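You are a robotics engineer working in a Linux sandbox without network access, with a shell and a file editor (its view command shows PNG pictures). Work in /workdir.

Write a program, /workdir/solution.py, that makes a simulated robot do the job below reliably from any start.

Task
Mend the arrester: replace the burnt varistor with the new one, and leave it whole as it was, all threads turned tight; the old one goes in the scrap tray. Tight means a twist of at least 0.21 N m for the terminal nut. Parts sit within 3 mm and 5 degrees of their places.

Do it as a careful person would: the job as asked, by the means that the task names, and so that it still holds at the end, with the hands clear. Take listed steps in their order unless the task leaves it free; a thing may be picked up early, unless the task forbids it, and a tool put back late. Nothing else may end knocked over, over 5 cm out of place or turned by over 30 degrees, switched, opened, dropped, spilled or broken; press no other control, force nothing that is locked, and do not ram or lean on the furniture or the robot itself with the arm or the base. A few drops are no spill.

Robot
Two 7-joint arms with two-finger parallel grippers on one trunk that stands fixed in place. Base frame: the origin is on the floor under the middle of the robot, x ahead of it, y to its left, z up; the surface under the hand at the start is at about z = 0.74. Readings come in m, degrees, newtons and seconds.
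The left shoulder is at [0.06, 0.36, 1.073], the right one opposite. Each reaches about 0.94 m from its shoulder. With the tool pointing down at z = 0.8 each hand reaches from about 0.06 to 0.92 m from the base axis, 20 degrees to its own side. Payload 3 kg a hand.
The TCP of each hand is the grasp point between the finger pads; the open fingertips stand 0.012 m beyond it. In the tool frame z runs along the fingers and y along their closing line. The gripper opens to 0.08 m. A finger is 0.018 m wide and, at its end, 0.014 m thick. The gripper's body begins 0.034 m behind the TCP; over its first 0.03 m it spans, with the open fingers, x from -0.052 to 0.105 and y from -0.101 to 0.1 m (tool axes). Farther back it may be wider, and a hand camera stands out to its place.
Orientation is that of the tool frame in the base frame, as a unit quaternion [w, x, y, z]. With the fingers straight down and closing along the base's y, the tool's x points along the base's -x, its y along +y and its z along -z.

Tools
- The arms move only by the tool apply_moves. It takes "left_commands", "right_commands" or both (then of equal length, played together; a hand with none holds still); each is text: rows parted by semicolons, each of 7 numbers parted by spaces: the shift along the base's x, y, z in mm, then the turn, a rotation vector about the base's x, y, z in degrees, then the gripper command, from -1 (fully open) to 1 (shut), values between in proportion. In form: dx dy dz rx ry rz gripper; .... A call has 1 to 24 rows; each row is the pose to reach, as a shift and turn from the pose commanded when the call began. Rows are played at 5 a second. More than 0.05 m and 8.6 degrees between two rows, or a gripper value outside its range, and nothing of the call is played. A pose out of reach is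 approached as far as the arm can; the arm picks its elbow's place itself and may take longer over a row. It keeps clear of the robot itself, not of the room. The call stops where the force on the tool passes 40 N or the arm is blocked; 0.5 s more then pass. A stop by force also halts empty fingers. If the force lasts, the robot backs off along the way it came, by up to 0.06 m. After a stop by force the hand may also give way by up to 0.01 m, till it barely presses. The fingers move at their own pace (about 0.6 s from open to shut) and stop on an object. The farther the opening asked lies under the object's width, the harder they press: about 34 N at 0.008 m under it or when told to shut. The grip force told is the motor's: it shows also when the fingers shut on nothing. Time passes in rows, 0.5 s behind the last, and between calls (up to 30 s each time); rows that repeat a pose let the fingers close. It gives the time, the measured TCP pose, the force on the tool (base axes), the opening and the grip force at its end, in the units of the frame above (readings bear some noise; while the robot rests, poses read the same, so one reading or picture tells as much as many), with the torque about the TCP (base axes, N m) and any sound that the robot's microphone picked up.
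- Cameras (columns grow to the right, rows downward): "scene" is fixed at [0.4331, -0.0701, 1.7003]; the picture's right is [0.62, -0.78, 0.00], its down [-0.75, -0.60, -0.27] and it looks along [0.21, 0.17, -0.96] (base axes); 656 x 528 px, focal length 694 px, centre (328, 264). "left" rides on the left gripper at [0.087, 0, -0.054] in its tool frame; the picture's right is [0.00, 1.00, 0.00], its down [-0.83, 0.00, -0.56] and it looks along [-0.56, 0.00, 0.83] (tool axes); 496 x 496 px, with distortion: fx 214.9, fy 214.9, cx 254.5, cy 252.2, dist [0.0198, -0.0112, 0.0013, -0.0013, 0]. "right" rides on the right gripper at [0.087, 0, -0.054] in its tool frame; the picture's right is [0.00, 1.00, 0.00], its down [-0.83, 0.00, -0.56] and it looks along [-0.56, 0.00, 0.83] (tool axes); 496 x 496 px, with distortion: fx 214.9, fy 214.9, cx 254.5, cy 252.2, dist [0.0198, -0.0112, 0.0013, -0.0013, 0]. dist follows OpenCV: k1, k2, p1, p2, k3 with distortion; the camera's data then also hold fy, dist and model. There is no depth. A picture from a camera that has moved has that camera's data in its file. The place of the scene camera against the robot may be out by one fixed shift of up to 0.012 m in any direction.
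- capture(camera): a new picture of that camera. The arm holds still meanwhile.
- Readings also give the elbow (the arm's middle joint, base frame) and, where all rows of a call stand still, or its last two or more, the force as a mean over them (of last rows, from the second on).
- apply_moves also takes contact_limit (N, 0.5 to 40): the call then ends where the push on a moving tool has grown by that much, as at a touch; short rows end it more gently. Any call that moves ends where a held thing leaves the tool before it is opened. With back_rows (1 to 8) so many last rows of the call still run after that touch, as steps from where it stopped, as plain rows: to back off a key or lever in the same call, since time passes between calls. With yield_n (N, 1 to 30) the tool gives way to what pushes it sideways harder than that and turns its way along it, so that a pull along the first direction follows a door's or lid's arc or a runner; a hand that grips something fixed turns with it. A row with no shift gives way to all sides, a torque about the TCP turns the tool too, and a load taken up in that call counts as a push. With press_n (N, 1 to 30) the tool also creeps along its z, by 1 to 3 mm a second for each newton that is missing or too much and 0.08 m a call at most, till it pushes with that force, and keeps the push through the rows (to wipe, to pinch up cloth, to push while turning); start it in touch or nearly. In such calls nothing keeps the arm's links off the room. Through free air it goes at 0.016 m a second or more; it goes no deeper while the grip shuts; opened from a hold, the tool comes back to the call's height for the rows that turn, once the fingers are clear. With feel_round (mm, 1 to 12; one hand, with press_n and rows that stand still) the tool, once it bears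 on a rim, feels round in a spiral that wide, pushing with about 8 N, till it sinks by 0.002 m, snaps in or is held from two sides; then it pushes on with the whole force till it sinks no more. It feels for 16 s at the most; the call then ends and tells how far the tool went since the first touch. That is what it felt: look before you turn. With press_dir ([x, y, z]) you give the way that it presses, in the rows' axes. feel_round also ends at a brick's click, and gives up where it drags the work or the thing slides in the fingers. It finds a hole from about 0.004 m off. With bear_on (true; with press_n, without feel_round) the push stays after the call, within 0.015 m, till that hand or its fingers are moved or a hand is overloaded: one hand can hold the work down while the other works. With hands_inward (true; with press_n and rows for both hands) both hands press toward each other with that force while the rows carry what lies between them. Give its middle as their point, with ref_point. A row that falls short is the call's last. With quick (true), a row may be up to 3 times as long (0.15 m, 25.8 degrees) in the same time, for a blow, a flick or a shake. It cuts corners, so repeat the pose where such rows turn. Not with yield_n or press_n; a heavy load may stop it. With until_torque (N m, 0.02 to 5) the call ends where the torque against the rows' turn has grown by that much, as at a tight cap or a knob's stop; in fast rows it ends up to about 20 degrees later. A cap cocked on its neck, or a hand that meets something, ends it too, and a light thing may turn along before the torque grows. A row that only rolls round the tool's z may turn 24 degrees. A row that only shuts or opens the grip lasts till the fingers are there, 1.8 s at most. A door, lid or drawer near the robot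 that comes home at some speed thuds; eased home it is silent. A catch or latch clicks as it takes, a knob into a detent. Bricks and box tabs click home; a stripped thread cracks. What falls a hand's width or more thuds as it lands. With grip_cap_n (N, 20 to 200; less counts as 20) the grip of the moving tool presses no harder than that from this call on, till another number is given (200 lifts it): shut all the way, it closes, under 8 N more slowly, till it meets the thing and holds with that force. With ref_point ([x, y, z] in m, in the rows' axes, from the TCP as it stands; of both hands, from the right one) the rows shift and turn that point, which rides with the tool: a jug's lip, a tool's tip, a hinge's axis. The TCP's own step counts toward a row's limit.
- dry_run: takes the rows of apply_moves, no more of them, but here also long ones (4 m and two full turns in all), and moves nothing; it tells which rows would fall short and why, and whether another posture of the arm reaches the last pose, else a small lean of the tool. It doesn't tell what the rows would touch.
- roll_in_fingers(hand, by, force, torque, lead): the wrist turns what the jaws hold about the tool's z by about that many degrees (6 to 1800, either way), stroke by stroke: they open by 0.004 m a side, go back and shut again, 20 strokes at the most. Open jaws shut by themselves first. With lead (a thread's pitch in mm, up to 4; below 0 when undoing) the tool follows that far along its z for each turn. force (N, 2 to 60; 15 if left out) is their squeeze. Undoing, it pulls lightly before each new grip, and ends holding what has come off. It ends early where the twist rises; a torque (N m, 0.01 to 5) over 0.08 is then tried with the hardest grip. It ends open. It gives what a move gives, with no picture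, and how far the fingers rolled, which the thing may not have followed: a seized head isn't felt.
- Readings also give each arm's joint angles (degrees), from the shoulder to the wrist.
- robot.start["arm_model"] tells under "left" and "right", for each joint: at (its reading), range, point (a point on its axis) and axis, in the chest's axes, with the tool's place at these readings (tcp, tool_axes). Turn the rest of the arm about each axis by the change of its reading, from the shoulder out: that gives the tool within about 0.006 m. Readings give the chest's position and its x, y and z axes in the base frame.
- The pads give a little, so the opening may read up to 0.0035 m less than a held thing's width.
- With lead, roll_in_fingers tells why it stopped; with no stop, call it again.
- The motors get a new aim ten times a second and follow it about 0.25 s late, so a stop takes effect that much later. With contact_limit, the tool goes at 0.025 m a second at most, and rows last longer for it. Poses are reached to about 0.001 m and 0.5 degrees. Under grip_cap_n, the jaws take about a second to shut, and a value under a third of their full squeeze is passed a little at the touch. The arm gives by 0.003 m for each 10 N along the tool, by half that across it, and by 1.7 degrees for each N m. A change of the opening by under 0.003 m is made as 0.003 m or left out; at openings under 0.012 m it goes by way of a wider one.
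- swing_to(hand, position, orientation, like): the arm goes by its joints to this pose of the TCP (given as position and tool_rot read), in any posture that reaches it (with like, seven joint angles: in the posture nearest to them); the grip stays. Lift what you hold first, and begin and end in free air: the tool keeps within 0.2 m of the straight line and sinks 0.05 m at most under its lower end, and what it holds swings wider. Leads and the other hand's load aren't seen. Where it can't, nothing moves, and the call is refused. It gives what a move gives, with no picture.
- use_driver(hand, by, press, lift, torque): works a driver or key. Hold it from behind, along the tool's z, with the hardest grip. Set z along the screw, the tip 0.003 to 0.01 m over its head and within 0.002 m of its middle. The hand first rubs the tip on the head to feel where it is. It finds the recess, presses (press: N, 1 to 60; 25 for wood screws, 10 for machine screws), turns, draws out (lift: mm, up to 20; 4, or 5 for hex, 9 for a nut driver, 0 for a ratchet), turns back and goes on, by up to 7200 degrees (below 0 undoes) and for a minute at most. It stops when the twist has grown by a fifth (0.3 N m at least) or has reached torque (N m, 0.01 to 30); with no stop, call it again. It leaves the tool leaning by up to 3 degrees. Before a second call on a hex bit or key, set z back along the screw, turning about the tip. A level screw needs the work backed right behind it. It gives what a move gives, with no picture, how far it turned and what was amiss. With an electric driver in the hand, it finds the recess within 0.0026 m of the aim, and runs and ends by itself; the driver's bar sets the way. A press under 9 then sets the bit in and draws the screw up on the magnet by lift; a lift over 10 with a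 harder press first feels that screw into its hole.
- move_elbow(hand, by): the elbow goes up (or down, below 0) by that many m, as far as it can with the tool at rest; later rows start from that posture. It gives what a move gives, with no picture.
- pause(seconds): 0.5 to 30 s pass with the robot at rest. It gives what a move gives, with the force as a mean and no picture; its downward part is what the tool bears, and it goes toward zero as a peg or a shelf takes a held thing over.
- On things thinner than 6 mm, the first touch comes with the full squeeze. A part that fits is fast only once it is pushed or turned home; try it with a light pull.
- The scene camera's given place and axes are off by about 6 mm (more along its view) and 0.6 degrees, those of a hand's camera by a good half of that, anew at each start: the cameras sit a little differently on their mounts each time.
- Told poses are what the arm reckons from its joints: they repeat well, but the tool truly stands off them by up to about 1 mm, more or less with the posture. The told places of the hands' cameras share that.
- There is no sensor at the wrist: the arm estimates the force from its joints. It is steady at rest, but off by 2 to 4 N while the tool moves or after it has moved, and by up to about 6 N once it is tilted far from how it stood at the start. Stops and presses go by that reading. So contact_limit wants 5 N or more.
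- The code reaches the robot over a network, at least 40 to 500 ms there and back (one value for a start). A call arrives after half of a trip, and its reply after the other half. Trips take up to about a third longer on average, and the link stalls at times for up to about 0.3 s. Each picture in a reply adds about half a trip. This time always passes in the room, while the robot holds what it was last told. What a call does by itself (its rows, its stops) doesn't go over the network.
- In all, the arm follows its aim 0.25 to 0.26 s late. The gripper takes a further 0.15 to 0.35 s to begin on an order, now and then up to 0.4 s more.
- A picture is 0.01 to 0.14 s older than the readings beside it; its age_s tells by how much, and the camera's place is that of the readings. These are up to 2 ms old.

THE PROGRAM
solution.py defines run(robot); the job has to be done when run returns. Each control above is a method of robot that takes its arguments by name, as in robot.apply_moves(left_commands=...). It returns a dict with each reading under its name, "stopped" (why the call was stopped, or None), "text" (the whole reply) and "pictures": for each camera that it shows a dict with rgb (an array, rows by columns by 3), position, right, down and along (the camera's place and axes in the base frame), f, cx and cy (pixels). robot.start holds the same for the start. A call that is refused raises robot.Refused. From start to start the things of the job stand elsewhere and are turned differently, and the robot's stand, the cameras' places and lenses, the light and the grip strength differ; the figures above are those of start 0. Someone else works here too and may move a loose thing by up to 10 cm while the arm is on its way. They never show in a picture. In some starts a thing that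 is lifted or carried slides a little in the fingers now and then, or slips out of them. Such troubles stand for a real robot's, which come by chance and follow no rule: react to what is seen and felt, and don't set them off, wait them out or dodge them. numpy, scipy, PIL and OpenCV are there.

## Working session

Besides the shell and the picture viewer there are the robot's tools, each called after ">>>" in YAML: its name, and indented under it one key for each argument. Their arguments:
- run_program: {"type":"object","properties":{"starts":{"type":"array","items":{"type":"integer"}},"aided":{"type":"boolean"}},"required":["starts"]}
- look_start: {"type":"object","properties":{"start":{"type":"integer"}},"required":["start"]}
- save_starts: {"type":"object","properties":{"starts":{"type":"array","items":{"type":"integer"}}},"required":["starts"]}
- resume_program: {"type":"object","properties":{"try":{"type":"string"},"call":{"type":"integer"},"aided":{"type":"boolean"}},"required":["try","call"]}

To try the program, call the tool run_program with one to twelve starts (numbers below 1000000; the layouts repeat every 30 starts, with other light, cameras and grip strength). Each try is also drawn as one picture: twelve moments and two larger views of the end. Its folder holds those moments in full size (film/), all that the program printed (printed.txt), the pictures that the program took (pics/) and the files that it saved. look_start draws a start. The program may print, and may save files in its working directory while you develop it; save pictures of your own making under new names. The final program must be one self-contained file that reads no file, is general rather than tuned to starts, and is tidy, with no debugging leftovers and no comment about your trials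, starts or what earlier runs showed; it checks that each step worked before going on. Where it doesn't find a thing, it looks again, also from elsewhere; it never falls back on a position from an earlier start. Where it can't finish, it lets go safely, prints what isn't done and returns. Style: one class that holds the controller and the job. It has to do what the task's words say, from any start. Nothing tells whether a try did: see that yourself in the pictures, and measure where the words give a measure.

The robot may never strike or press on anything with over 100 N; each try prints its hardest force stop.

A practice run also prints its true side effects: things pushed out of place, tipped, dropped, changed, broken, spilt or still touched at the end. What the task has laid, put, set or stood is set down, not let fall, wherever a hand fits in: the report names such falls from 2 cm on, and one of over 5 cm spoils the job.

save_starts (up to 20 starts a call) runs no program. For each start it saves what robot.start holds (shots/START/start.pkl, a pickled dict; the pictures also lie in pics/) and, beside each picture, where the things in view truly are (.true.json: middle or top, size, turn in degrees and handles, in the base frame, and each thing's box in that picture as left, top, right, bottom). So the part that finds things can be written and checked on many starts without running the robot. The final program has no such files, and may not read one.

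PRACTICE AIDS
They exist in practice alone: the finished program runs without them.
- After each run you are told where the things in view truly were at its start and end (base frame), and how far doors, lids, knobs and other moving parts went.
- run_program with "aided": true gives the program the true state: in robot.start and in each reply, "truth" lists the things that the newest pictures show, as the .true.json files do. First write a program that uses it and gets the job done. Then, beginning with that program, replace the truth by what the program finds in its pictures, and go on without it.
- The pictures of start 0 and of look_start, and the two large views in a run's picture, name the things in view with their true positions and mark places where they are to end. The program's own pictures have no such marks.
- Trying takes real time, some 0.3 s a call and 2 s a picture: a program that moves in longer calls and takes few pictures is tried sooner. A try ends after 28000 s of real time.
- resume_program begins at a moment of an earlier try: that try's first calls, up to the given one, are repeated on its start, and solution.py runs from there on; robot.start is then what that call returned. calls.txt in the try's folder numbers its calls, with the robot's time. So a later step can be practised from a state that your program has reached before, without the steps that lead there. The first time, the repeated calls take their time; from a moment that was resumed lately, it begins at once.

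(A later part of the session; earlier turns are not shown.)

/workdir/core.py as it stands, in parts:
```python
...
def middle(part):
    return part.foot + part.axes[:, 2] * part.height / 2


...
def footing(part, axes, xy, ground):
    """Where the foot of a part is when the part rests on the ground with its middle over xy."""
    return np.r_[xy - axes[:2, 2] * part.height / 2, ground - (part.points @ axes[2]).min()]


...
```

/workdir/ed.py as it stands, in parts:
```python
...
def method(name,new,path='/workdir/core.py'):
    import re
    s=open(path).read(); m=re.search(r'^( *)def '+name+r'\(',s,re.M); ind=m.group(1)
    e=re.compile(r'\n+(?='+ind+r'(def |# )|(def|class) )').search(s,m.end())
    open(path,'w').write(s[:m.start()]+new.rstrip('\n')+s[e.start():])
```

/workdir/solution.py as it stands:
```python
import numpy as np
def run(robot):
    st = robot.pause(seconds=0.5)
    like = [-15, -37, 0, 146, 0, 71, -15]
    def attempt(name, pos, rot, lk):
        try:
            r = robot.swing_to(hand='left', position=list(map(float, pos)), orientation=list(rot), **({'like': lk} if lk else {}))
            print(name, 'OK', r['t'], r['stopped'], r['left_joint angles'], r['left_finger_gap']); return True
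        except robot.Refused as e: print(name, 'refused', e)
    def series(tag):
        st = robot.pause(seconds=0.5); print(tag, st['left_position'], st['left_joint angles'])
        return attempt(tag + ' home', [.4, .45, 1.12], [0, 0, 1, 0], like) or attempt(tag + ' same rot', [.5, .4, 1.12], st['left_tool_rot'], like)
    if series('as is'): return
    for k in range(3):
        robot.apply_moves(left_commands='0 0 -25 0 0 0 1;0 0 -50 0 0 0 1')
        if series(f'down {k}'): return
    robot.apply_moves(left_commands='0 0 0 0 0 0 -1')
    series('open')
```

```bash
cd /workdir && sed -n 900,1330p core.py
```

```text
        """Closes the fingers a little where a varistor has its seat; True if they meet it there."""
        arm = self.main
        self.set_gap(arm, part.width + OPENING)
        if self.feel_to(arm, max(part.seat + part.hold, LOWEST_GRIP)):
            self.set_gap(arm, part.width - 0.008)
        met = abs(self.gap(arm) - part.width) < 0.004
        self.set_gap(arm, WIDEST)
        self.rise(arm, ROD_TOP + 0.03)
        return met

    def find_in_tray(self, arm, part):
        """Makes sure from close by that a part lies in the tray."""
        low, high = self.yaw_range(arm, self.tray.centre)
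        for yaw in np.clip(arm.aim[3], low, high), (low + high) / 2 + 90, (low + high) / 2 - 90:
            self.hover(arm, upright(self.tray_spot(arm), 0, yaw), TABLE + 0.1)
            spot, score = self.sighting([self.look(arm)], part, outside(self.tray, CELLS) < -0.012)
            if score > 0.5:
                part.place, part.foot = 'tray', np.r_[spot, TRAY_FLOOR]
                return
        self.miss(part, 'does not show in the tray')

    def miss(self, part, how):
        part.place = 'lost'
        part.wrong_spots.append(middle(part))
        raise LookupError(f'the {part.name} {how}')

    def search(self, part):
        """Finds a lost part: on the rod, by what has changed since the first survey, or by its colours alone."""
        for arm in self.arms:
            self.set_gap(arm, WIDEST)
        if part.seat and np.linalg.norm(part.foot[:2] - self.axis) < 0.03:
            lift = self.height_on_rod(part)
            if part.reversible and (lift is None or lift < 0.01):
                lift = 0.0 if self.felt_on_rod(part) else None
            if lift is not None:
                part.foot, part.axes = np.r_[self.axis, part.seat + lift], LEVEL
                part.place = 'arrester' if lift < 0.002 and part is not self.nut else 'rod'
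                return
        within_reach = np.any([near(arm.shoulder, TILTED_REACH) for arm in self.arms], axis=0)
        for attempt in range(3 if len(part.wrong_spots) < 5 else 0):
            views, area = self.survey(self.first_survey + attempt), (self.mat > 0) & ~near(self.axis, 0.07)
            self.sight_tray(views)
            if attempt == 0:
                views = list(map(news, views, self.first_views))
                area = (self.mat > 0) | (self.room < 0) & (self.room > -0.12)
            spot, score = self.sighting(views, part, area & within_reach)
            if score > 0.35:
                part.place, part.foot, part.axes = 'astray', np.r_[spot, self.ground(spot)], LEVEL
                if part.scrap and outside(self.tray, spot) < -0.005 and self.tray_arms():
                    return self.find_in_tray(self.tray_arms()[0], part)
                return self.locate(part)
        raise RuntimeError(f'the {part.name} is nowhere to be seen')

    # Handling

    def grasp(self, arm, part, width):
        axes = tool_axes(arm.aim)
        self.set_gap(arm, 0.0)
        if abs(self.gap(arm) - width + 0.001) > 0.003:
            self.set_gap(arm, width + OPENING)
            part.place = 'lost'
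            raise LookupError(f'the fingers did not get hold of the {part.name}')
        arm.held, arm.span, part.place, self.balked = part, width, 'hand', None
        part.foot, part.axes = (part.foot - arm.aim[:3]) @ axes, axes.T @ part.axes

    def let_go(self, arm, place):
        """Notes that the held part stays behind where it is."""
        part, arm.held, axes = arm.held, None, tool_axes(arm.aim)
        part.place, part.foot, part.axes, part.tilt = place, arm.aim[:3] + axes @ part.foot, axes @ part.axes, 0.0

    def release(self, arm, place, ground):
        """Opens the fingers and rises from a part that rests at this height."""
        part = arm.held
        self.let_go(arm, place)
        part.foot[2] += ground - surface(part)[:, 2].min()
        self.set_gap(arm, arm.span + 0.014)
        self.rise(arm, max(surface(part)[:, 2].max() + 0.03, arm.aim[2] + 0.02))

    def lower_around(self, arm, part, z):
        """Lowers the open fingers to both sides of a part."""
        if not self.feel_to(arm, z):
            self.rise(arm, arm.aim[2] + 0.04)
            part.place = 'lost'
            raise LookupError(f'the fingers met something over the {part.name}')

    def follow(self, arm, part, views, most=1.0):
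        """Adds a look at a parked part's side to the views and gives how far off it is, as a change of pose."""
        before = part.foot
        if part.place == 'table' and arm.aim[4] < 10:
            views.append(self.look(arm))
            if not self.measure(views, part):
                part.place = 'lost'
                raise LookupError(f'the {part.name} is not where it was')
        if np.linalg.norm(part.foot - before) > most:
            raise LookupError(f'the {part.name} has moved')
        return np.r_[part.foot - before, 0, 0, 0]

    def pick_up(self, arm, part):
        """Takes a loose part; a parked one is looked at from above, and again from between the fingers."""
        if not arm.calibrated:
            self.examine(arm, part, [part.axes])
        opening, views = OPENING if part.place == 'table' else NARROW_OPENING, []
        pose, width, tilt = self.best_grip(arm, part, opening)
        self.tried_grips.append(pose)
        self.set_gap(arm, width + opening)
        self.hover(arm, pose, surface(part)[:, 2].max() + 0.03)
        pose = pose + self.follow(arm, part, views, 0.012)
        self.glide(arm, np.r_[pose[:2], arm.aim[2], pose[3:]])
        self.lower_around(arm, part, pose[2])
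        self.glide(arm, pose + self.follow(arm, part, views, 0.004))
        self.grasp(arm, part, width)
        part.tilt = tilt
        self.glide(arm, arm.aim - np.r_[0.02 * tool_axes(pose)[:, 2], 0, 0, 0], 0.015)

    def take_off(self, arm, part):
        """Takes the topmost part from the rod."""
        z = max(part.foot[2] + part.hold, LOWEST_GRIP)
        if z - 0.012 > part.foot[2] + part.height - 0.004:
            raise RuntimeError(f'the {part.name} sits too low on the rod for the fingers')
        self.set_gap(arm, part.width + OPENING)
        low, high = self.yaw_range(arm, self.axis)
        yaw = low if part is self.nut else np.clip(arm.aim[3], low + 50, high - 50)
        self.hover(arm, upright(self.axis, 0, yaw), part.foot[2] + part.height + 0.025)
        self.lower_around(arm, part, z)
        self.grasp(arm, part, part.width)
        if part is self.nut:
            self.unscrew(arm)
        self.rise(arm, self.over_rod(arm))

    def over_rod(self, arm):
        """The height of the hand at which the held part is clear of the rod."""
        return ROD_TOP + arm.held.foot[2] + 0.019

    def threaded(self, arm):
        """Pulls lightly to feel whether the held nut is on its thread; if it is not, it stays lifted."""
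        z, before = arm.aim[2], self.height(arm)
        self.move(arm, arm.aim + [0, 0, 0.006, 0, 0, 0], 0.0025, contact_limit=7)
        if self.height(arm) > before + 0.0035:
            return False
        self.move(arm, np.r_[arm.aim[:2], z, arm.aim[3:]])
        return True

    def wind_back(self, arm, yaw):
        """Lets go of the threaded nut and turns the wrist back, with the fingers beside it."""
        if arm.held:
            self.let_go(arm, 'rod')
        self.nut.foot = np.r_[self.axis, max(self.nut.foot[2], NUT_SEAT)]
        self.set_gap(arm, self.nut.width + 0.008)
        self.spin(arm, yaw - arm.aim[3])
        self.glide(arm, upright(self.axis, self.nut.foot[2] + self.nut.hold, yaw))

    def unscrew(self, arm):
        low, high = self.yaw_range(arm, self.axis)
        for _ in range(14):
            self.spin(arm, high - arm.aim[3], PITCH)
            if not self.threaded(arm):
                return
            self.wind_back(arm, low)
            self.grasp(arm, self.nut, self.nut.width)
        raise RuntimeError('the nut does not come off')

    def set_down(self, arm, spots, place):
        """Lowers the held part by feel till it rests, lets go and looks whether it has stayed."""
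        part, pose = arm.held, self.resting_pose(arm, spots)
        self.blocked_spots.append(pose[:2])
        self.hover(arm, pose, pose[2] + 0.019)
        self.feel_to(arm, pose[2] - 0.006, 0.008)
        if not -0.0045 < self.height(arm) - pose[2] < 0.014:
            self.rise(arm, arm.aim[2] + 0.02)
            raise LookupError(f'the {part.name} found no firm ground')
        self.blocked_spots.pop()
        self.release(arm, place, self.ground(pose[:2]))
        if place == 'tray':
            self.find_in_tray(arm, part)
        elif pose[4] or part.axes[2, 2] < 0.99:
            self.locate(part)
        else:
            self.follow(arm, part, [])

    def lay_down(self, arm):
        """Lowers the held part right where the hand is, till it rests, and lets go."""
        self.feel_to(arm, TABLE)
        self.release(arm, 'lost', TABLE)

    def park(self, arm, *others):
        self.set_down(arm, self.free_spots(arm.held, [arm, *others]), 'table')

    def scrap(self, arm):
        """Lifts the held part low over the tray's rim and sets it down; parks it if the tray has been moved."""
        part, over = arm.held, self.resting_pose(arm, [self.tray_spot(arm)])
        over[2] += TRAY_RIM - TRAY_FLOOR + 0.01
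        ways = [np.linspace(over + np.r_[0.12 * side, 0, 0, 0, 0], over, 4) for side in RING[::4]]
        detours = [2 * np.linalg.norm(way[0, :2] - arm.aim[:2]) for way in ways]
        self.travel(arm, ways[self.roomiest(arm, part, ways, detours, arm.span)][0])
        self.glide(arm, over, 0.02)
        if not self.fit_tray([self.look(arm)]):
            self.park(arm, self.main)
            part.place = 'lost'
            raise LookupError('the tray is not where it was')
        self.set_down(arm, [self.tray_spot(arm)], 'tray')

    def put_on(self, arm):
        """Slides the held part down the rod to its seat, or screws it on if it is the nut."""
        part = arm.held
        low, high = self.yaw_range(arm, self.axis)
        as_before = low - 40 + (-heading((DOWN @ part.axes)[:, 0]) - low + 40) % 360
        yaw = high if part is self.nut else np.clip(as_before if part is self.housing else arm.aim[3], low, high)
        self.travel(arm, upright(self.axis, self.over_rod(arm), yaw))
        if not (self.start_thread(arm) if part is self.nut else self.slide_down(arm)):
            self.rise(arm, self.over_rod(arm) + 0.005)
            self.park(arm)
            self.locate(part)
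            raise LookupError(f'the {part.name} did not go on the rod')
        if part is self.nut:
            self.tighten(arm)
        else:
            self.release(arm, 'arrester', part.seat)
        lift = self.height_on_rod(part)
        part.place = 'arrester' if lift is not None and lift < 0.002 else 'lost'
        if part.place == 'lost':
            raise LookupError(f'the {part.name} does not sit on its seat')

    def slide_down(self, arm):
        """Lowers the held part on the rod, feeling for the hole if it catches; False if it stays high."""
        z = max(arm.held.seat + arm.held.foot[2], LOWEST_GRIP)
        if not self.feel_to(arm, max(z - 0.003, LOWEST_GRIP), 0.005):
            self.play(arm, np.zeros((3, 6)), arm.aim, press_n=8, feel_round=4)
        return arm.aim[2] < z + 0.009

    def start_thread(self, arm):
        """Sets the held nut on the rod and turns it once under a light push; False if the thread has not caught."""
        self.feel_to(arm, ROD_TOP + self.nut.foot[2] - 0.004, 0.005)
        self.nut.foot[2] = self.height(arm) - ROD_TOP
        self.spin(arm, self.yaw_range(arm, self.axis)[0] - arm.aim[3], PITCH, press_n=5)
        return self.threaded(arm)

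    def tighten(self, arm):
        """Turns the nut down stroke by stroke, till it holds against the fingers with the twist asked for."""
        low, high = self.yaw_range(arm, self.axis)
        for _ in range(12):
            self.wind_back(arm, high)
            self.grasp(arm, self.nut, self.nut.width)
            if arm.aim[2] - self.nut.hold > NUT_SEAT + 0.0002:
                self.spin(arm, low - high, PITCH)
                continue
            self.spin(arm, -180)
            loaded = self.twist(arm)
            self.wind_back(arm, high - 180)
            if loaded - self.twist(arm) >= TIGHT:
                return
        raise RuntimeError('the nut does not get tight')

    def twist(self, arm):
        """Turns the wrist on in small steps and gives the high readings of the twist against that, in N m."""
        readings = []
        for _ in range(16):
            self.spin(arm, -3)
            readings.append(self.state[arm.side + '_moment'][2])
        return np.mean(sorted(readings)[-4:])

    def make_room(self, part):
        """Parks the housing elsewhere if it stands too close to a loose part for the hand."""
        apart = np.linalg.norm(middle(part)[:2] - middle(self.housing)[:2])
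        if part is not self.housing and self.housing.place == 'table' and apart < 0.085:
            self.bring(self.housing, 'table')

    def bring(self, part, goal):
        """Gets a part to the table, the tray or its seat, and tries again where a step fails."""
        self.blocked_spots, self.tried_grips = [], []
        for _ in range(24):
            try:
                if part.place == 'lost':
                    self.search(part)
                elif self.balked and self.balked.held and self.wound_up(self.balked):
                    self.lay_down(self.balked)
                else:
                    self.carry(part, goal)
            except LookupError as trouble:
                print(f'Trying again: {trouble}.')
                part.place = 'lost' if part.place == 'astray' else part.place
            if part.place == goal:
                return
        raise RuntimeError(f'the {part.name} does not get to the {goal}')

    def carry(self, part, goal):
        """Takes a part to its goal, or to the table if it has to be righted or handed to the other arm first."""
        able = self.tray_arms() if goal == 'tray' else [self.main]
        if part.place in ('table', 'astray'):
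            self.make_room(part)
            close = self.nearest_arms(middle(part))
        else:
            close = [arm for arm in self.arms if arm.held is part] or [self.main]
        if not able or not close:
            raise RuntimeError(f'the {part.name} or the {goal} is out of reach')
        sides = [arm.side for arm in able]
        arm = next((arm for arm in close if arm.side in sides), close[0])
        if part.place in ('arrester', 'rod'):
            self.take_off(arm, part)
        elif part.place != 'hand':
            self.pick_up(arm, part)
        if goal == 'tray' and arm.side in sides:
            self.scrap(arm)
        elif goal == 'arrester' and arm.side in sides and part.tilt == 0 and part.axes[2, 2] < -0.99:
            self.put_on(arm)
        else:
            self.park(arm, able[0])

    # The job

    def find_work(self):
        """Maps the mat and finds the arrester, the tray and the new varistor."""
        plate = box(0.055, PLATE_TOP, [(ring(PLATE_TOP + 0.001, 0.0056, at), 1) for at in CORNERS * 0.044])
        below = shifted(self.housing.model, HOUSING_SEAT - NUT_SEAT) + shifted(plate, -NUT_SEAT)
        for attempt in range(4):
            try:
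                views = self.survey(attempt)
                self.map_mat(views)
                spot, score = self.sighting(views, self.nut, self.mat > 0.04)
                if score < 0.3 or not self.sight_tray(views):
                    raise LookupError('the arrester or the tray is not in sight')
                self.nut.place, self.nut.foot = 'arrester', np.r_[spot, NUT_SEAT]
                self.main = next((arm for arm in self.arms if self.reaches(arm, spot, 1.0)), self.main)
                self.examine(self.main, self.nut, [turned(UP * k * np.pi / 24) for k in range(12)], below)
                break
            except LookupError as trouble:
                print(f'Trying again: {trouble}.')
        else:
            raise RuntimeError('the arrester and the tray were not found')
        self.axis = self.nut.foot[:2].copy()
        self.plate = rectangle(self.axis, heading(self.nut.axes[:, 0]), (0.055, 0.055))
        self.housing.place, self.housing.foot = 'arrester', np.r_[self.axis, HOUSING_SEAT]
        self.first_survey, self.first_views = attempt, views
        spot, score = self.sighting(views, self.spare, self.mat > 0)
        if score > 0.3:
            self.spare.place, self.spare.foot = 'table', np.r_[spot, TABLE]

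    def read_stack(self):
        """Looks at the bared stack; gives the burnt varistor and the sound ones over it, from the bottom up."""
        arm, seats = self.main, STACK_FOOT + self.spare.height * np.arange(4)
        low, high = self.yaw_range(arm, self.axis)
        for yaw in np.clip(arm.aim[3], low + 50, high - 50), low + 20, high - 20:
            self.hover(arm, upright(self.axis, 0, yaw), ROD_TOP + 0.02)
            view = self.look(arm)
            side = ring(0, self.spare.radius, self.axis)
            side = side[np.argsort(np.linalg.norm(side - view.position, axis=1))[:13]]
            green = np.array([np.mean([sampled(np.float32(view.keys['green']), project(view, side + UP * (seat + z)))
                                       for z in (0.008, 0.011, 0.014)]) for seat in seats])
            if np.sum(green < 0.15) == 1 and np.sum(green > 0.3) == 3:
                level = int(green.argmin())
                stack = [new_part('varistor' if k > level else 'burnt varistor', seats[k]) for k in range(level, 4)]
                for part in stack:
                    part.place, part.foot = 'arrester', np.r_[self.axis, part.seat]
                self.parts += stack
                self.spare.seat = seats[level]
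                return stack[0], stack[1:]
        raise RuntimeError('no single burnt varistor shows in the stack')

    def mend(self):
        self.find_work()
        self.bring(self.nut, 'table')
        self.bring(self.housing, 'table')
        self.undone.pop(0)
        burnt, upper = self.read_stack()
        for part in upper[::-1]:
            self.bring(part, 'table')
        self.bring(burnt, 'tray')
        self.undone.pop(0)
        self.bring(self.spare, 'arrester')
        self.undone.pop(0)
        for part in upper + [self.housing]:
            self.bring(part, 'arrester')
        self.undone.pop(0)
        self.bring(self.nut, 'arrester')
        self.undone.pop(0)

    def empty_hand(self, arm):
        """Leaves the held part on the rod if it is there, or else on the mat."""
        foot = arm.aim[2] - arm.held.foot[2]
        if np.linalg.norm(arm.aim[:2] - self.axis) < 0.01 and foot < ROD_TOP:
            return self.release(arm, 'rod', foot)
        with suppress(LookupError):
            self.park(arm)
        if arm.held:
            self.lay_down(arm)

    def withdraw(self):
        """Sets down whatever is still held and takes both hands clear."""
        for arm in self.arms:
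            for step in [self.empty_hand, self.rest] if arm.held else [self.rest]:
                try:
                    step(arm)
                except (RuntimeError, LookupError, self.robot.Refused) as trouble:
                    print(f'While withdrawing: {trouble}.')

    def run(self):
        try:
            self.mend()
            print('The arrester is mended.')
        except (RuntimeError, LookupError, self.robot.Refused) as trouble:
            print(f'Giving up: {trouble}. Not done: {", ".join(self.undone)}.')
        self.withdraw()


def run(robot):
    Mender(robot).run()
```

```bash
cd /workdir && grep -n "footing" core.py && cat ed.py && cat t22.py && cat mk.sh && cat dev.py
```

```text
326:def footing(part, axes, xy, ground):
854:            fits += [match(views, part, footing(part, axes, xy, ground), axes, spread, (8, 7, 6, 5, 4, 3, 2, 2),
def sub(old,new,path='/workdir/core.py'):
    s=open(path).read(); assert s.count(old)==1,(s.count(old),old); open(path,'w').write(s.replace(old,new))
def method(name,new,path='/workdir/core.py'):
    import re
    s=open(path).read(); m=re.search(r'^( *)def '+name+r'\(',s,re.M); ind=m.group(1)
    e=re.compile(r'\n+(?='+ind+r'(def |# )|(def|class) )').search(s,m.end())
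    open(path,'w').write(s[:m.start()]+new.rstrip('\n')+s[e.start():])
from lk import *
import re, sys, glob, time
cases=[]
for f in sorted(glob.glob('runs/0[34]*_start*/log.txt')):
    run,s=re.search(r'runs/(\d+)_start(\d+)',f).groups()
    if int(run) in (32,33,35,36,37,39,40,41): continue
    for l in open(f):
        m=re.search(r"examine#(\d+) (left|right) (nut|housing) .*\('(\d+)/.*tilt (\d+)",l)
        if m and int(m[1])>7: cases.append((run,int(s),int(m[1]),m[3],int(m[5]),l.strip()[l.index('[(')-1:][:45]))
pick=[];seen={}
for c in cases[::-1]:
    key=(c[3],round(c[4]/20)); seen[key]=seen.get(key,0)+1
    if seen[key]<=(6 if c[3]=='nut' else 3): pick.append(c)
for run,s,k,name,tilt,old in sorted(pick,key=lambda c:c[3:5])[int(sys.argv[1])::2]:
    ds=[L(run,s,j) for j in range(k-3,k+1)]; m=me(ds[-1]); arm=[a for a in m.arms if a.side==ds[-1]['side']][0]
    part=[p for p in m.parts if p.name==name][0]; m.circle=lambda a,p:[d['v'] for d in ds]
    fits=[]; om=core.match
    def mm(*a,**k): f=om(*a,**k); fits.append(f); return f
    core.match=mm; t=time.time()
    try: m.examine(arm,part,attitudes(part)); r='ok'
    except LookupError as e: r='MISS'
    core.match=om; f=max(fits,key=lambda f:f.merit); lean=np.degrees(np.arccos(f.axes[2,2]))
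    print(run,s,k,name,'true',tilt,'fit',round(lean),r,round(f.score,2),round(f.merit),f'{time.time()-t:.0f}s','BAD' if abs(lean-tilt)>12 else '','| old',old,flush=True)
#!/bin/bash
# mk.sh final | dev [drops chance which]
cd /workdir; if [ "$1" = final ]; then cp core.py solution.py; else cat core.py dev.py | sed "s/^DROPS, CHANCE, WHICH = .*/DROPS, CHANCE, WHICH = ${2:-0}, ${3:-0}, '$4'/" > solution.py; fi; python -c "import solution"


import pickle, traceback, time
np.set_printoptions(precision=2, suppress=True, linewidth=200)
DROPS, CHANCE, WHICH = 0, 0.0, ''
CHECK = WHICH == 'check'
_print = print
def print(*a):
    with open('log.txt', 'a') as f: _print(*a, file=f)
    if a and isinstance(a[0], str) and a[0].startswith(('Giving', 'The arr', 'While', '!')): _print(*a)
_match = match; FITS = []
def match(*a, **k):
    f = _match(*a, **k); FITS.append(f); return f
JOINTS, TRACE = [], False
MM = np.array([1000,1000,1000,1,1,1])
class Spy:
    def __init__(s, r): s.r = r; s.start = r.start; s.Refused = r.Refused; s.n = 0
    def apply_moves(s, **k): s.n += 1; return s.r.apply_moves(**k)
    def dry_run(s, **k): s.n += 1; s.dry = s.r.dry_run(**k); return s.dry
    def swing_to(s, **k):
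        s.n += 1; r = s.r.swing_to(**k); print('  SWING', r['t'], r['stopped'], r[k['hand']+'_joint angles'], r[k['hand']+'_position']); return r
    def capture(s, **k): s.n += 1; s.shot = s.r.capture(**k); return s.shot
class Dev(Mender):
    def __init__(s, r):
        s.k = 0; s.truth = []; s.drops = 0; super().__init__(Spy(r)); s.rng = np.random.default_rng(int(time.time()*1000) % 100000); s.rel = None
    def say(s, *a): print(f'[{s.robot.n} {s.state["t"]:.0f}s]', *a)
    def play(s, arm, rows, goal, **o):
        try: return super().play(arm, rows, goal, **o)
        finally:
            st = s.state
            if st['stopped'] or 'press_n' in o: s.say('  play', o, (s.measured(arm, goal[3])*MM).round(1), 'F', st[arm.side+'_contact_force'], 'gap', s.gap(arm), (st['stopped'] or '')[:200].replace('the force on the tool changed by as much as was asked','touch').replace("the commanded pose now lies on the row's line, as far along as the tool got",'line'))
            s.trace(arm); q = np.array(st[arm.side+'_joint angles'])
            if abs(arm.aim[4]) < 2: JOINTS.append(q)
            if TRACE: s.say('    q', (s.measured(arm, goal[3])*MM).round(0), q.round(0))
            snd = [l for l in st['text'].split('\n') if any(w in l for w in ('sound', 'thud', 'click', 'crack', 'hear'))]
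            if snd: s.say('  SOUND', snd)
    def trace(s, arm):
        T = [t for t in s.state.get('truth') or [] if 'centre' in t]; p = s.measured(arm, 0); A = tool_axes(p)
        if not arm.held: s.rel = None; return
        key = arm.held.name.split()[-1]; c = [t for t in T if key in t['name'] and 'dome' not in t['name'] and np.linalg.norm(np.array(t['centre'])-p[:3]) < (.06 if key == 'housing' else .025) and ('burnt' in t['name']) == ('burnt' in arm.held.name)]
        if c:
            t = min(c, key=lambda t: np.linalg.norm(np.array(t['centre'])-p[:3])); rel = (np.array(t['centre'])-p[:3])@A*1000
            if s.rel is not None and np.abs(rel-s.rel).max() > 3: s.say('  SLID', arm.held.name, s.rel.round(1), '->', rel.round(1), 'tilt', t['tilt'], 'at', (p*MM).round(0)); s.rel = rel
            if s.rel is None: s.rel = rel
    def glide(s, arm, goal, *a):
        try: super().glide(arm, goal, *a)
        except LookupError as e:
            if 'did not get' in str(e): s.say('  GLIDE', (goal*MM).round(1), 'miss', ((s.measured(arm, goal[3])-goal)*MM).round(1), s.state[arm.side+'_joint angles'])
            raise
    def travel(s, arm, goal):
        part = arm.held
        if part and s.drops < DROPS and WHICH in part.name and part.tilt == 0 and s.rng.random() < CHANCE and np.linalg.norm(goal[:2]-arm.aim[:2]) > .05:
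            s.drops += 1; far = max(goal, arm.aim, key=lambda p: np.linalg.norm(p[:2]-s.axis)); u = s.rng.uniform(0, .4)
            xy = far[:2]*(1-u) + s.axis*u; t = s.rng.choice([-1, 1])*s.rng.uniform(35, 50)
            pose = np.r_[xy, .84, arm.aim[3], t, 0]; pose[2] = s.clear_height(arm, [pose]); super().travel(arm, pose)
            s.say('DROP', part.name, (pose*MM).round(0)); s.set_gap(arm, .08); s.play(arm, np.zeros((2, 6)), arm.aim); s.move(arm, arm.aim+[0,0,.06,0,0,0]); s.set_gap(arm, 0)
        super().travel(arm, goal)
    def look(s, arm):
        v = super().look(arm); s.truth = s.robot.shot.get('truth', []); s.k += 1
        d = {k: x for k, x in vars(v).items() if k not in ('rgb', 'keys')}
        pickle.dump(dict(view=d, raw=s.robot.shot['pictures'][arm.side]['rgb'], truth=s.truth, pose=s.measured(arm, arm.aim[3]), gap=s.gap(arm), side=arm.side, n=s.robot.n,
                         me={k: x for k, x in vars(s).items() if k in ('parts', 'axis', 'plate', 'tray', 'arms', 'blocked_spots', 'tried_grips', 'first_survey', 'balked')}, room=np.float16(s.room), mat=np.float16(s.mat)), open(f'look_{s.k:03d}.pkl', 'wb'))
        return v
    def true(s, part, c):
        key = part.name.split()[-1]
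        T = [t for t in s.truth if 'centre' in t and key in t['name'] and 'dome' not in t['name'] and ('burnt' in t['name']) == ('burnt' in part.name)]
        if not T: return 'no truth'
        t = min(T, key=lambda t: np.linalg.norm(np.array(t['centre'])-c))
        return f"err {((c-t['centre'])*1000).round(1)} tilt {t.get('tilt')} yaw {t['yaw']:.0f}"
    def lean(s, axes): return f'{np.degrees(np.arccos(np.clip(axes[2,2],-1,1))):.0f}/{heading(axes[:,2]):.0f}'
    def examine(s, arm, part, *a):
        FITS.clear()
        try: return super().examine(arm, part, *a)
        finally:
            best = sorted(FITS, key=lambda f: -f.merit); other = [f for f in best if abs(f.axes[:,2] @ best[0].axes[:,2] if part.reversible else (1+f.axes[:,2] @ best[0].axes[:,2])/2) < .9][:1]
            s.say(f'examine#{s.k}', arm.side, part.name, (middle(part)*1000).round(1), [(s.lean(f.axes), round(float(f.score), 2), round(f.merit)) for f in best[:1]+other], s.true(part, middle(part)))
    def measure(s, view, part):
        FITS.clear(); ok = super().measure(view, part)
        s.say(f'measure#{s.k}', part.name, ok, (middle(part)*1000).round(1), s.lean(part.axes), 'score', round(max(f.score for f in FITS), 2), s.true(part, middle(part))); return ok
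    def height_on_rod(s, part):
        FITS.clear(); h = super().height_on_rod(part)
        s.say(f'on rod#{s.k}', part.name, None if h is None else round(h*1000, 1), 'score', round(max(f.score for f in FITS), 2), s.true(part, np.r_[s.axis, part.seat+part.height/2])); return h
    def felt_on_rod(s, part):
        r = super().felt_on_rod(part); s.say('felt on rod', part.name, r); return r
    def sighting(s, views, part, *a, **k):
        r = super().sighting(views, part, *a, **k)
        if len(views) == 3 or part.place == 'tray': s.say(f'sighting#{s.k}', part.name, r[0].round(3), round(r[1], 2), s.true(part, np.r_[r[0], .75]))
        return r
    def sight_tray(s, views):
        ok = super().sight_tray(views); T = [t for t in s.truth if t['name'] == 'scrap tray' and 'centre' in t]
        if not ok or not T or np.linalg.norm(s.tray.centre-T[0]['centre'][:2]) > .008: s.say(f'tray#{s.k}', ok, ok and s.tray.centre.round(3).tolist(), T and T[0]['centre'])
        return ok
    def fit_tray(s, views):
        FITS.clear(); ok = super().fit_tray(views); T = [t for t in s.truth if t['name'] == 'scrap tray' and 'centre' in t]
        share, seen = from_above(views, ['red'], TRAY_RIM)
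        if len(views) == 1: s.say(f'fit tray#{s.k}', ok, [round(float(f.score), 2) for f in FITS], 'red', np.mean(share[(seen > 0) & (outside(s.tray, CELLS) < -0.008)]).round(2), T and ((s.tray.centre-T[0]['centre'][:2])*1000).round(0), (s.arms[0].aim*MM).round(0), (s.arms[1].aim*MM).round(0))
        return ok
    def best_grip(s, arm, part, opening):
        pose, width, tilt = super().best_grip(arm, part, opening)
        s.say('grip', arm.side, (pose*MM).round(0), 'w', round(width*1000), 'then', round(tilt), 'room', (s.clearances(arm, [pose], width+opening, part)[0, 1:].min()*1000).round(0)); return pose, width, tilt
    def resting_pose(s, arm, xy):
        pose = super().resting_pose(arm, xy)
        s.say('rest at', (pose*MM).round(0), 'room', (s.clearances(arm, [pose], arm.span+OPENING, arm.held)[0, 1:].min()*1000).round(0)); return pose
    def grasp(s, arm, part, width):
        try: super().grasp(arm, part, width)
        finally:
            if not (part is s.nut and arm.aim[2] > .87): s.say('grasp', arm.side, part.name, (arm.aim*MM).round(1), 'gap', s.gap(arm), 'N', s.state[arm.side+'_gripper_force'])
    def set_down(s, arm, xy, place):
        part = arm.held; super().set_down(arm, xy, place)
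        if CHECK and place == 'table': s.locate(part)
    def twist(s, arm):
        t = super().twist(arm); s.say('twist', round(t, 3), s.true(s.nut, np.r_[s.axis, .876]) if not s.truth else [x['yaw'] for x in s.state.get('truth', []) if x['name'] == 'terminal nut']); return t
    def start_thread(s, arm):
        s.say('start thread', [x['yaw'] for x in s.state.get('truth', []) if x['name'] == 'terminal nut']); return super().start_thread(arm)
    def bring(s, part, goal):
        if WHICH.startswith('lay') and goal == 'arrester' and part.reversible and s.drops < DROPS:
            s.drops += 1
            try: s.lay(part)
            except LookupError as e: s.say('LAY failed', e)
        return super().bring(part, goal)
    def grips(s, arm, part):
        poses, turns, widths, drawbacks = super().grips(arm, part)
        if part is s.housing and WHICH == 'housing' and widths.max() > .06 and not hasattr(s, 'shed'): s.shed = 1; drawbacks = drawbacks + 3*(widths < .06) + (widths > .06)*s.rng.uniform(0, .5, len(widths))
        if WHICH.startswith('lay') and part.reversible and not part.scrap and part.axes[2, 2] > .99: drawbacks = drawbacks - .3*(drawbacks == .85)
        return poses, turns, widths, drawbacks
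    def lay(s, part):
        arm = s.main; rng = s.rng; xy = middle(part)[:2]; far = np.linalg.norm(s.axis-arm.shoulder[:2]) >.69 and part is s.spare
        lying = not far
        y0 = s.yaws(arm, xy); t0, t1 = (-35., 55.) if lying else (-35., -35.)
        keep = s.grips; s.grips = lambda arm, part: (np.array([grip_pose(part, y, t0, t0-t1) for y in y0]), np.full(len(y0), t1-t0), np.full(len(y0), part.width), np.zeros(len(y0)))
        try: s.pick_up(arm, part)
        finally: del s.grips
        for _ in range(6000):
            xy = s.axis + rng.uniform(-.2, .2, 2); yaw = rng.choice(s.yaws(arm, xy)); axes = tool_axes([0, 0, 0, yaw, t1, 0])
            pose = np.r_[xy - axes[:2] @ middle(part), TABLE - (surface(part) @ axes[2]).min(), yaw, t1, 0]
            d = np.linalg.norm(xy-arm.shoulder[:2]); posts = s.posts()
            gap = min(outside(s.plate, xy), outside(s.tray, xy), (np.linalg.norm(posts[:, :2]-xy, axis=1)-posts[:, 2]).min())
            if not (.79 < d < .85 and gap > .02 and not s.reaches(s.arms[1], xy) if far else .017 < gap < .026): continue
            if s.clearances(arm, [pose], part.width+.014)[0, 1:].min() > .002 and s.feasible(arm, pose): break
        else: raise LookupError('no place')
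        s.say('LAY', part.name, 'far' if far else 'tight', 'lying' if lying else 'upright', (pose*MM).round(0))
        s.hover(arm, pose, pose[2]+.019); s.feel_to(arm, pose[2]-.006, .008); s.release(arm, 'lost', TABLE)
    def carry(s, part, goal):
        s.say('== carry', part.name, part.place, '->', goal); return super().carry(part, goal)
def revive(robot, run, k):
    d = pickle.load(open(f'/workdir/runs/{run}/look_{k:03d}.pkl', 'rb')); s = object.__new__(Dev); vars(s).update(d['me'])
    s.robot = Spy(robot); s.state = robot.start; s.room = np.float32(d['room']); s.nut, s.housing, s.spare = s.parts[:3]; s.main = s.arms[0]
    s.k = 0; s.truth = []; s.drops = 0; s.rng = np.random.default_rng(1); s.rel = None; s.undone = []
    s.mat = np.float32(d.get('mat', d['room']))
    vars(s).setdefault('tried_grips', [])
    for a in s.arms: a.home = upright([0.4, 0.45 * a.sign], 1.12, 0.0)
    return s
def run(robot):
    try: Dev(robot).run()
    except Exception: print('!' + traceback.format_exc()[-900:])
    print('joints', np.min(JOINTS, 0).round(0), np.max(JOINTS, 0).round(0))
```

```bash
cd /workdir && python - <<'E'
from ed import *
method('footing','''def footing(part, axes, xy, ground):
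    """Where the foot of a resting part is that was sighted at xy; a leaning one is sighted below its middle."""
    along = part.height * (0.5 - 0.23 * axes[2, 2])
    return np.r_[xy - axes[:2, 2] * along, ground - (part.points @ axes[2]).min()]
''')
E
(python t22.py 0 > t22_0.txt 2>&1 &) ; python t22.py 1 > t22_1.txt 2>&1; sleep 20; cat t22_0.txt t22_1.txt | cut -c1-110
```

```text
042 25 64 housing true 0 fit 0 ok 0.79 402 7s  | old  [('0/-57', 0.79, 402), ('178/65', 0.25, -268
038 17 26 housing true 0 fit 0 ok 0.78 376 7s  | old  [('0/-20', 0.78, 376), ('180/-127', 0.24, -2
042 3 50 housing true 39 fit 39 ok 0.71 318 8s  | old  [('91/37', 0.2, -276), ('83/-119', 0.19, -30
042 25 56 housing true 89 fit 88 ok 0.57 134 8s  | old  [('88/28', 0.57, 134), ('96/-143', 0.32, -15
042 21 21 housing true 90 fit 90 ok 0.5 58 22s  | old  [('90/-151', 0.5, 58), ('87/19', 0.26, -218)
042 21 60 nut true 0 fit 1 ok 0.83 183 3s  | old  [('0/-28', 0.8, 169), ('179/174', 0.49, 32)]
042 19 45 nut true 0 fit 1 ok 0.89 203 3s  | old  [('1/0', 0.89, 203), ('180/-111', 0.57, 93)]
042 19 31 nut true 0 fit 2 ok 0.88 145 3s  | old  [('1/120', 0.87, 140), ('179/-55', 0.53, 48)
042 3 18 nut true 90 fit 90 ok 0.67 120 4s  | old  [('90/167', 0.67, 120), ('87/-14', 0.59, 71)
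042 21 56 nut true 90 fit 92 ok 0.56 59 4s  | old  [('92/-160', 0.56, 59), ('88/21', 0.52, 36)]
042 10 18 nut true 90 fit 91 ok 0.72 134 4s  | old  [('91/-167', 0.72, 134), ('88/14', 0.65, 97)
042 21 14 nut true 180 fit 3 ok 0.72 119 4s BAD | old  [('3/-85', 0.72, 119), ('180/78', 0.59, 115)
034 19 14 nut true 180 fit 0 ok 0.89 91 3s BAD | old  [('0/150', 0.89, 91), ('159/145', 0.57, 45)]
042 21 25 housing true 0 fit 1 ok 0.64 219 7s  | old  [('1/-13', 0.64, 219), ('176/-178', 0.26, -2
042 3 57 housing true 39 fit 38 ok 0.6 175 7s  | old  [('86/40', 0.18, -299), ('98/-162', 0.19, -3
042 3 43 housing true 39 fit 38 ok 0.66 257 7s  | old  [('91/37', 0.2, -283), ('3/-41', 0.21, -294)
042 25 60 housing true 90 fit 88 ok 0.52 90 25s  | old  [('88/-153', 0.52, 90), ('88/18', 0.27, -254
042 3 22 nut true 0 fit 1 ok 0.87 207 4s  | old  [('1/28', 0.87, 206), ('179/-150', 0.56, 99)
042 19 62 nut true 0 fit 1 ok 0.91 207 3s  | old  [('1/-16', 0.91, 207), ('179/161', 0.6, 116)
042 19 39 nut true 0 fit 1 ok 0.9 150 3s  | old  [('1/-170', 0.9, 150), ('179/-11', 0.56, 69)
034 16 14 nut true 41 fit 43 ok 0.76 97 3s  | old  [('6/151', 0.6, 49), ('67/127', 0.59, 41)] e
042 27 18 nut true 90 fit 90 ok 0.7 115 4s  | old  [('90/177', 0.7, 115), ('91/-4', 0.59, 63)] 
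042 19 58 nut true 90 fit 91 ok 0.78 158 3s  | old  [('91/76', 0.78, 158), ('87/-103', 0.61, 75)
042 27 14 nut true 180 fit 177 ok 0.65 108 3s  | old  [('177/-43', 0.65, 108), ('1/167', 0.75, 85)
042 19 54 nut true 180 fit 180 ok 0.76 253 4s  | old  [('180/140', 0.76, 253), ('1/-172', 0.81, 16
```

```bash
cd /workdir && cp core.py core_v7b.py && ./mk.sh dev 2 0.4 '' && cat lg.sh sm.sh
```

```text
#!/bin/bash
cat /workdir/runs/$1_start$2/log.txt | sed 's/stopped in row//; s/(left hand)://; s/(right hand)://; s/; the commanded pose is now the measured one/ M/; s/contact_limit/cl/; s/  */ /g; s/axis \[0. 0. 1.\] //' | cut -c1-${3:-170}
#!/bin/bash
# one-line summaries of a run's logs
for d in /workdir/runs/$1_start*; do python - $d <<'P'
import sys,re
t=open(sys.argv[1]+'/log.txt').read()
tw=[float(x) for x in re.findall(r'twist (-?[\d.]+)',t)]
y0=re.findall(r'start thread \[(-?[\d.]+)',t); y1=re.findall(r'twist \S+ \[(-?[\d.]+)',t)
sc=[float(x) for x in re.findall(r'(?:measure|on rod)#.*score ([\d.]+)',t)]
print(sys.argv[1].split('start')[-1],'cal',re.findall(r"examine#.*?', ([\d.]+),",t)[:1],'twist',[round(a-b,2) for a,b in zip(tw[::2],tw[1::2])],'dyaw',(float(y1[-1])-float(y0[-1]))%360 if y0 and y1 else None,
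 'minscore',min(sc or [0]),'feel',t.count('feel_round'),'slid',t.count('SLID'),'rooms',[int(float(x)) for x in re.findall(r'room (-?[\d.]+)',t)],re.findall(r'Trying again: the (.*)\.',t))
P
done
```

>>> run_program:
  starts: [27,16,3,19,10,21]
  aided: true

```text
start 27: the program ran to its end; ended at 763 s after 432 calls; force stops 0; side effects: none; picture: runs/045_start27/film.png
truly, at the start (base frame, m): varistor middle [0.64, 0.219, 0.751], turned -147.0 degrees; arrester housing middle [0.55, 0.13, 0.815], turned -90.0 degrees; terminal nut middle [0.55, 0.13, 0.876], turned -90.0 degrees; scrap tray top [0.474, -0.033, 0.743], turned -84.0 degrees; spark guard middle [0.57, 0.565, 0.824], turned -90.0 degrees; dome nut middle [0.43, 0.53, 0.752], turned -90.0 degrees; dome nut middle [0.43, 0.605, 0.752], turned -90.0 degrees; tail resistor middle [0.555, -0.27, 0.787], turned -75.0 degrees; blue capacitor middle [0.64, -0.27, 0.787], turned -102.0 degrees; leaflet middle [0.801, 0.045, 0.873], turned -90.0 degrees; scrap tray middle [0.474, -0.033, 0.757], turned -84.0 degrees
truly, at the end (base frame, m): arrester housing middle [0.55, 0.129, 0.815], turned -47.0 degrees; terminal nut middle [0.55, 0.13, 0.876], turned -125.0 degrees; burnt varistor middle [0.474, -0.034, 0.754], turned 40.0 degrees; scrap tray top [0.474, -0.033, 0.743], turned -84.0 degrees; connecting cup middle [0.47, -0.43, 0.757], turned -90.0 degrees; connecting cup middle [0.47, -0.35, 0.757], turned -70.0 degrees; connecting cup middle [0.555, -0.43, 0.757], turned -80.0 degrees; connecting cup middle [0.555, -0.35, 0.757], turned -105.0 degrees; tail resistor middle [0.555, -0.27, 0.787], turned -75.0 degrees; yellow capacitor middle [0.64, -0.43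, 0.787], turned -95.0 degrees; connecting cup middle [0.47, -0.27, 0.757], turned -98.0 degrees; support insulator middle [0.64, -0.35, 0.787], turned -82.0 degrees
The arrester is mended.

start 16: the program ran to its end; ended at 912 s after 577 calls; force stops 1, the hardest at 44 N; side effects: none; picture: runs/045_start16/film.png
truly, at the start (base frame, m): varistor middle [0.411, 0.021, 0.751], turned -23.0 degrees; arrester housing middle [0.45, 0.13, 0.815], turned -90.0 degrees; terminal nut middle [0.45, 0.13, 0.876], turned -90.0 degrees; scrap tray top [0.502, -0.042, 0.743], turned -94.0 degrees; blue capacitor middle [0.54, -0.27, 0.787], turned -102.0 degrees; leaflet middle [0.704, 0.262, 0.873], turned -98.0 degrees; spark guard middle [0.47, 0.565, 0.824], turned -90.0 degrees; tail resistor middle [0.455, -0.27, 0.787], turned -75.0 degrees; support insulator middle [0.54, -0.35, 0.787], turned -82.0 degrees; scrap tray middle [0.502, -0.042, 0.757], turned -94.0 degrees; dome nut middle [0.33, 0.53, 0.752], turned -90.0 degrees; connecting cup middle [0.455, -0.35, 0.757], turned -105.0 degrees; connecting cup middle [0.37, -0.27, 0.757], turned -98.0 degrees; yellow capacitor middle [0.54, -0.43, 0.787], turned -95.0 degrees
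truly, at the end (base frame, m): arrester housing middle [0.45, 0.131, 0.815], turned -124.0 degrees; terminal nut middle [0.45, 0.13, 0.876], turned -31.0 degrees; burnt varistor middle [0.446, -0.044, 0.751], turned -176.0 degrees; scrap tray top [0.504, -0.014, 0.743], turned -62.0 degrees; spark guard middle [0.47, 0.565, 0.824], turned -90.0 degrees; yellow capacitor middle [0.54, -0.43, 0.787], turned -95.0 degrees; connecting cup middle [0.37, -0.43, 0.757], turned -90.0 degrees; connecting cup middle [0.455, -0.43, 0.757], turned -80.0 degrees; support insulator middle [0.54, -0.35, 0.787], turned -82.0 degrees; dome nut middle [0.33, 0.53, 0.752], turned -90.0 degrees; connecting cup middle [0.37, -0.35, 0.757], turned -70.0 degrees; connecting cup middle [0.455, -0.35, 0.757], turned -105.0 degrees; tail resistor middle [0.455, -0.27, 0.787], turned -75.0 degrees; dome nut middle [0.33, 0.605, 0.752], turned -90.0 degrees; blue capacitor middle [0.54, -0.27, 0.787], turned -102.0 degrees; connecting cup middle [0.37, -0.27, 0.757], turned -98.0 degrees
The arrester is mended.

start 3: the program ran to its end; ended at 580 s after 302 calls; force stops 0; side effects: none; picture: runs/045_start3/film.png
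truly, at the start (base frame, m): varistor middle [0.585, 0.133, 0.751], turned 119.0 degrees; arrester housing middle [0.7, 0.18, 0.815], turned -90.0 degrees; terminal nut middle [0.7, 0.18, 0.876], turned -90.0 degrees; scrap tray top [0.699, -0.037, 0.743], turned -79.0 degrees; connecting cup middle [0.62, -0.22, 0.757], turned -98.0 degrees; scrap tray middle [0.699, -0.037, 0.757], turned -79.0 degrees
truly, at the end (base frame, m): arrester housing middle [0.7, 0.18, 0.815], turned -91.0 degrees; terminal nut middle [0.7, 0.18, 0.876], turned 94.0 degrees; burnt varistor middle [0.699, -0.037, 0.754], turned 106.0 degrees; scrap tray top [0.699, -0.037, 0.743], turned -79.0 degrees; dome nut middle [0.58, 0.58, 0.752], turned -90.0 degrees; connecting cup middle [0.62, -0.38, 0.757], turned -90.0 degrees
The arrester is mended.

start 19: the program ran to its end; ended at 545 s after 331 calls; force stops 0; side effects: none; picture: runs/045_start19/film.png
truly, at the start (base frame, m): varistor middle [0.625, 0.23, 0.751], turned 62.0 degrees; arrester housing middle [0.6, 0.08, 0.815], turned -90.0 degrees; terminal nut middle [0.6, 0.08, 0.876], turned -90.0 degrees; scrap tray top [0.638, -0.08, 0.743], turned -107.0 degrees; spark guard middle [0.62, 0.515, 0.824], turned -90.0 degrees; scrap tray middle [0.638, -0.08, 0.757], turned -107.0 degrees; leaflet middle [0.846, -0.01, 0.873], turned -91.0 degrees; blue capacitor middle [0.69, -0.32, 0.787], turned -102.0 degrees; tail resistor middle [0.605, -0.32, 0.787], turned -75.0 degrees; dome nut middle [0.48, 0.48, 0.752], turned -90.0 degrees; connecting cup middle [0.52, -0.32, 0.757], turned -98.0 degrees; support insulator middle [0.69, -0.4, 0.787], turned -82.0 degrees
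truly, at the end (base frame, m): arrester housing middle [0.6, 0.079, 0.815], turned -50.0 degrees; terminal nut middle [0.6, 0.08, 0.876], turned 146.0 degrees; burnt varistor middle [0.639, -0.08, 0.754], turned -140.0 degrees; scrap tray top [0.639, -0.08, 0.743], turned -107.0 degrees; connecting cup middle [0.52, -0.48, 0.757], turned -90.0 degrees; connecting cup middle [0.52, -0.4, 0.757], turned -70.0 degrees; connecting cup middle [0.52, -0.32, 0.757], turned -98.0 degrees; tail resistor middle [0.605, -0.32, 0.787], turned -75.0 degrees; connecting cup middle [0.605, -0.48, 0.757], turned -80.0 degrees; connecting cup middle [0.605, -0.4, 0.757], turned -105.0 degrees; yellow capacitor middle [0.69, -0.48, 0.787], turned -95.0 degrees; support insulator middle [0.69, -0.4, 0.787], turned -82.0 degrees
The arrester is mended.

start 10: the program ran to its end; ended at 426 s after 257 calls; force stops 0; side effects: none; picture: runs/045_start10/film.png
truly, at the start (base frame, m): varistor middle [0.538, 0.207, 0.751], turned -99.0 degrees; arrester housing middle [0.7, 0.13, 0.815], turned -90.0 degrees; terminal nut middle [0.7, 0.13, 0.876], turned -90.0 degrees; scrap tray top [0.621, -0.087, 0.743], turned -95.0 degrees; scrap tray middle [0.621, -0.087, 0.757], turned -95.0 degrees; tail resistor middle [0.705, -0.27, 0.787], turned -75.0 degrees; dome nut middle [0.58, 0.53, 0.752], turned -90.0 degrees; connecting cup middle [0.62, -0.27, 0.757], turned -98.0 degrees
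truly, at the end (base frame, m): arrester housing middle [0.7, 0.129, 0.815], turned -90.0 degrees; terminal nut middle [0.7, 0.13, 0.876], turned 98.0 degrees; burnt varistor middle [0.621, -0.088, 0.754], turned -170.0 degrees; scrap tray top [0.622, -0.088, 0.743], turned -95.0 degrees; dome nut middle [0.58, 0.53, 0.752], turned -90.0 degrees; connecting cup middle [0.62, -0.43, 0.757], turned -90.0 degrees; dome nut middle [0.58, 0.605, 0.752], turned -90.0 degrees; connecting cup middle [0.62, -0.35, 0.757], turned -70.0 degrees; spark guard middle [0.72, 0.565, 0.824], turned -90.0 degrees
The arrester is mended.

start 21: the program ran to its end; ended at 717 s after 335 calls; force stops 0; side effects: arr housing on the floor; picture: runs/045_start21/film.png
truly, at the start (base frame, m): varistor middle [0.72, 0.32, 0.751], turned 27.0 degrees; arrester housing middle [0.7, 0.18, 0.815], turned -90.0 degrees; terminal nut middle [0.7, 0.18, 0.876], turned -90.0 degrees; scrap tray top [0.606, 0.008, 0.743], turned -78.0 degrees; tail resistor middle [0.705, -0.22, 0.787], turned -75.0 degrees; blue capacitor middle [0.79, -0.22, 0.787], turned -102.0 degrees; connecting cup middle [0.62, -0.22, 0.757], turned -98.0 degrees; scrap tray middle [0.606, 0.008, 0.757], turned -78.0 degrees; support insulator middle [0.79, -0.3, 0.787], turned -82.0 degrees; connecting cup middle [0.705, -0.3, 0.757], turned -105.0 degrees; connecting cup middle [0.62, -0.3, 0.757], turned -70.0 degrees; yellow capacitor middle [0.79, -0.38, 0.787], turned -95.0 degrees; connecting cup middle [0.705, -0.38, 0.757], turned -80.0 degrees; connecting cup middle [0.62, -0.38, 0.757], turned -90.0 degrees
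truly, at the end (base frame, m): varistor middle [0.7, 0.179, 0.783], turned -90.0 degrees; varistor middle [0.7, 0.179, 0.805], turned -90.0 degrees; varistor middle [0.7, 0.18, 0.827], turned 29.0 degrees; varistor middle [0.7, 0.18, 0.849], turned -90.0 degrees; arrester housing middle [0.666, 0.161, 0.033], turned 13.0 degrees; terminal nut middle [0.631, 0.3, 0.749], turned -139.0 degrees; burnt varistor middle [0.606, 0.008, 0.754], turned -30.0 degrees; scrap tray top [0.606, 0.008, 0.743], turned -78.0 degrees; dome nut middle [0.58, 0.58, 0.752], turned -90.0 degrees; connecting cup middle [0.62, -0.38, 0.757], turned -90.0 degrees
Giving up: the housing is nowhere to be seen. Not done: close the arrester, tighten the nut.
```

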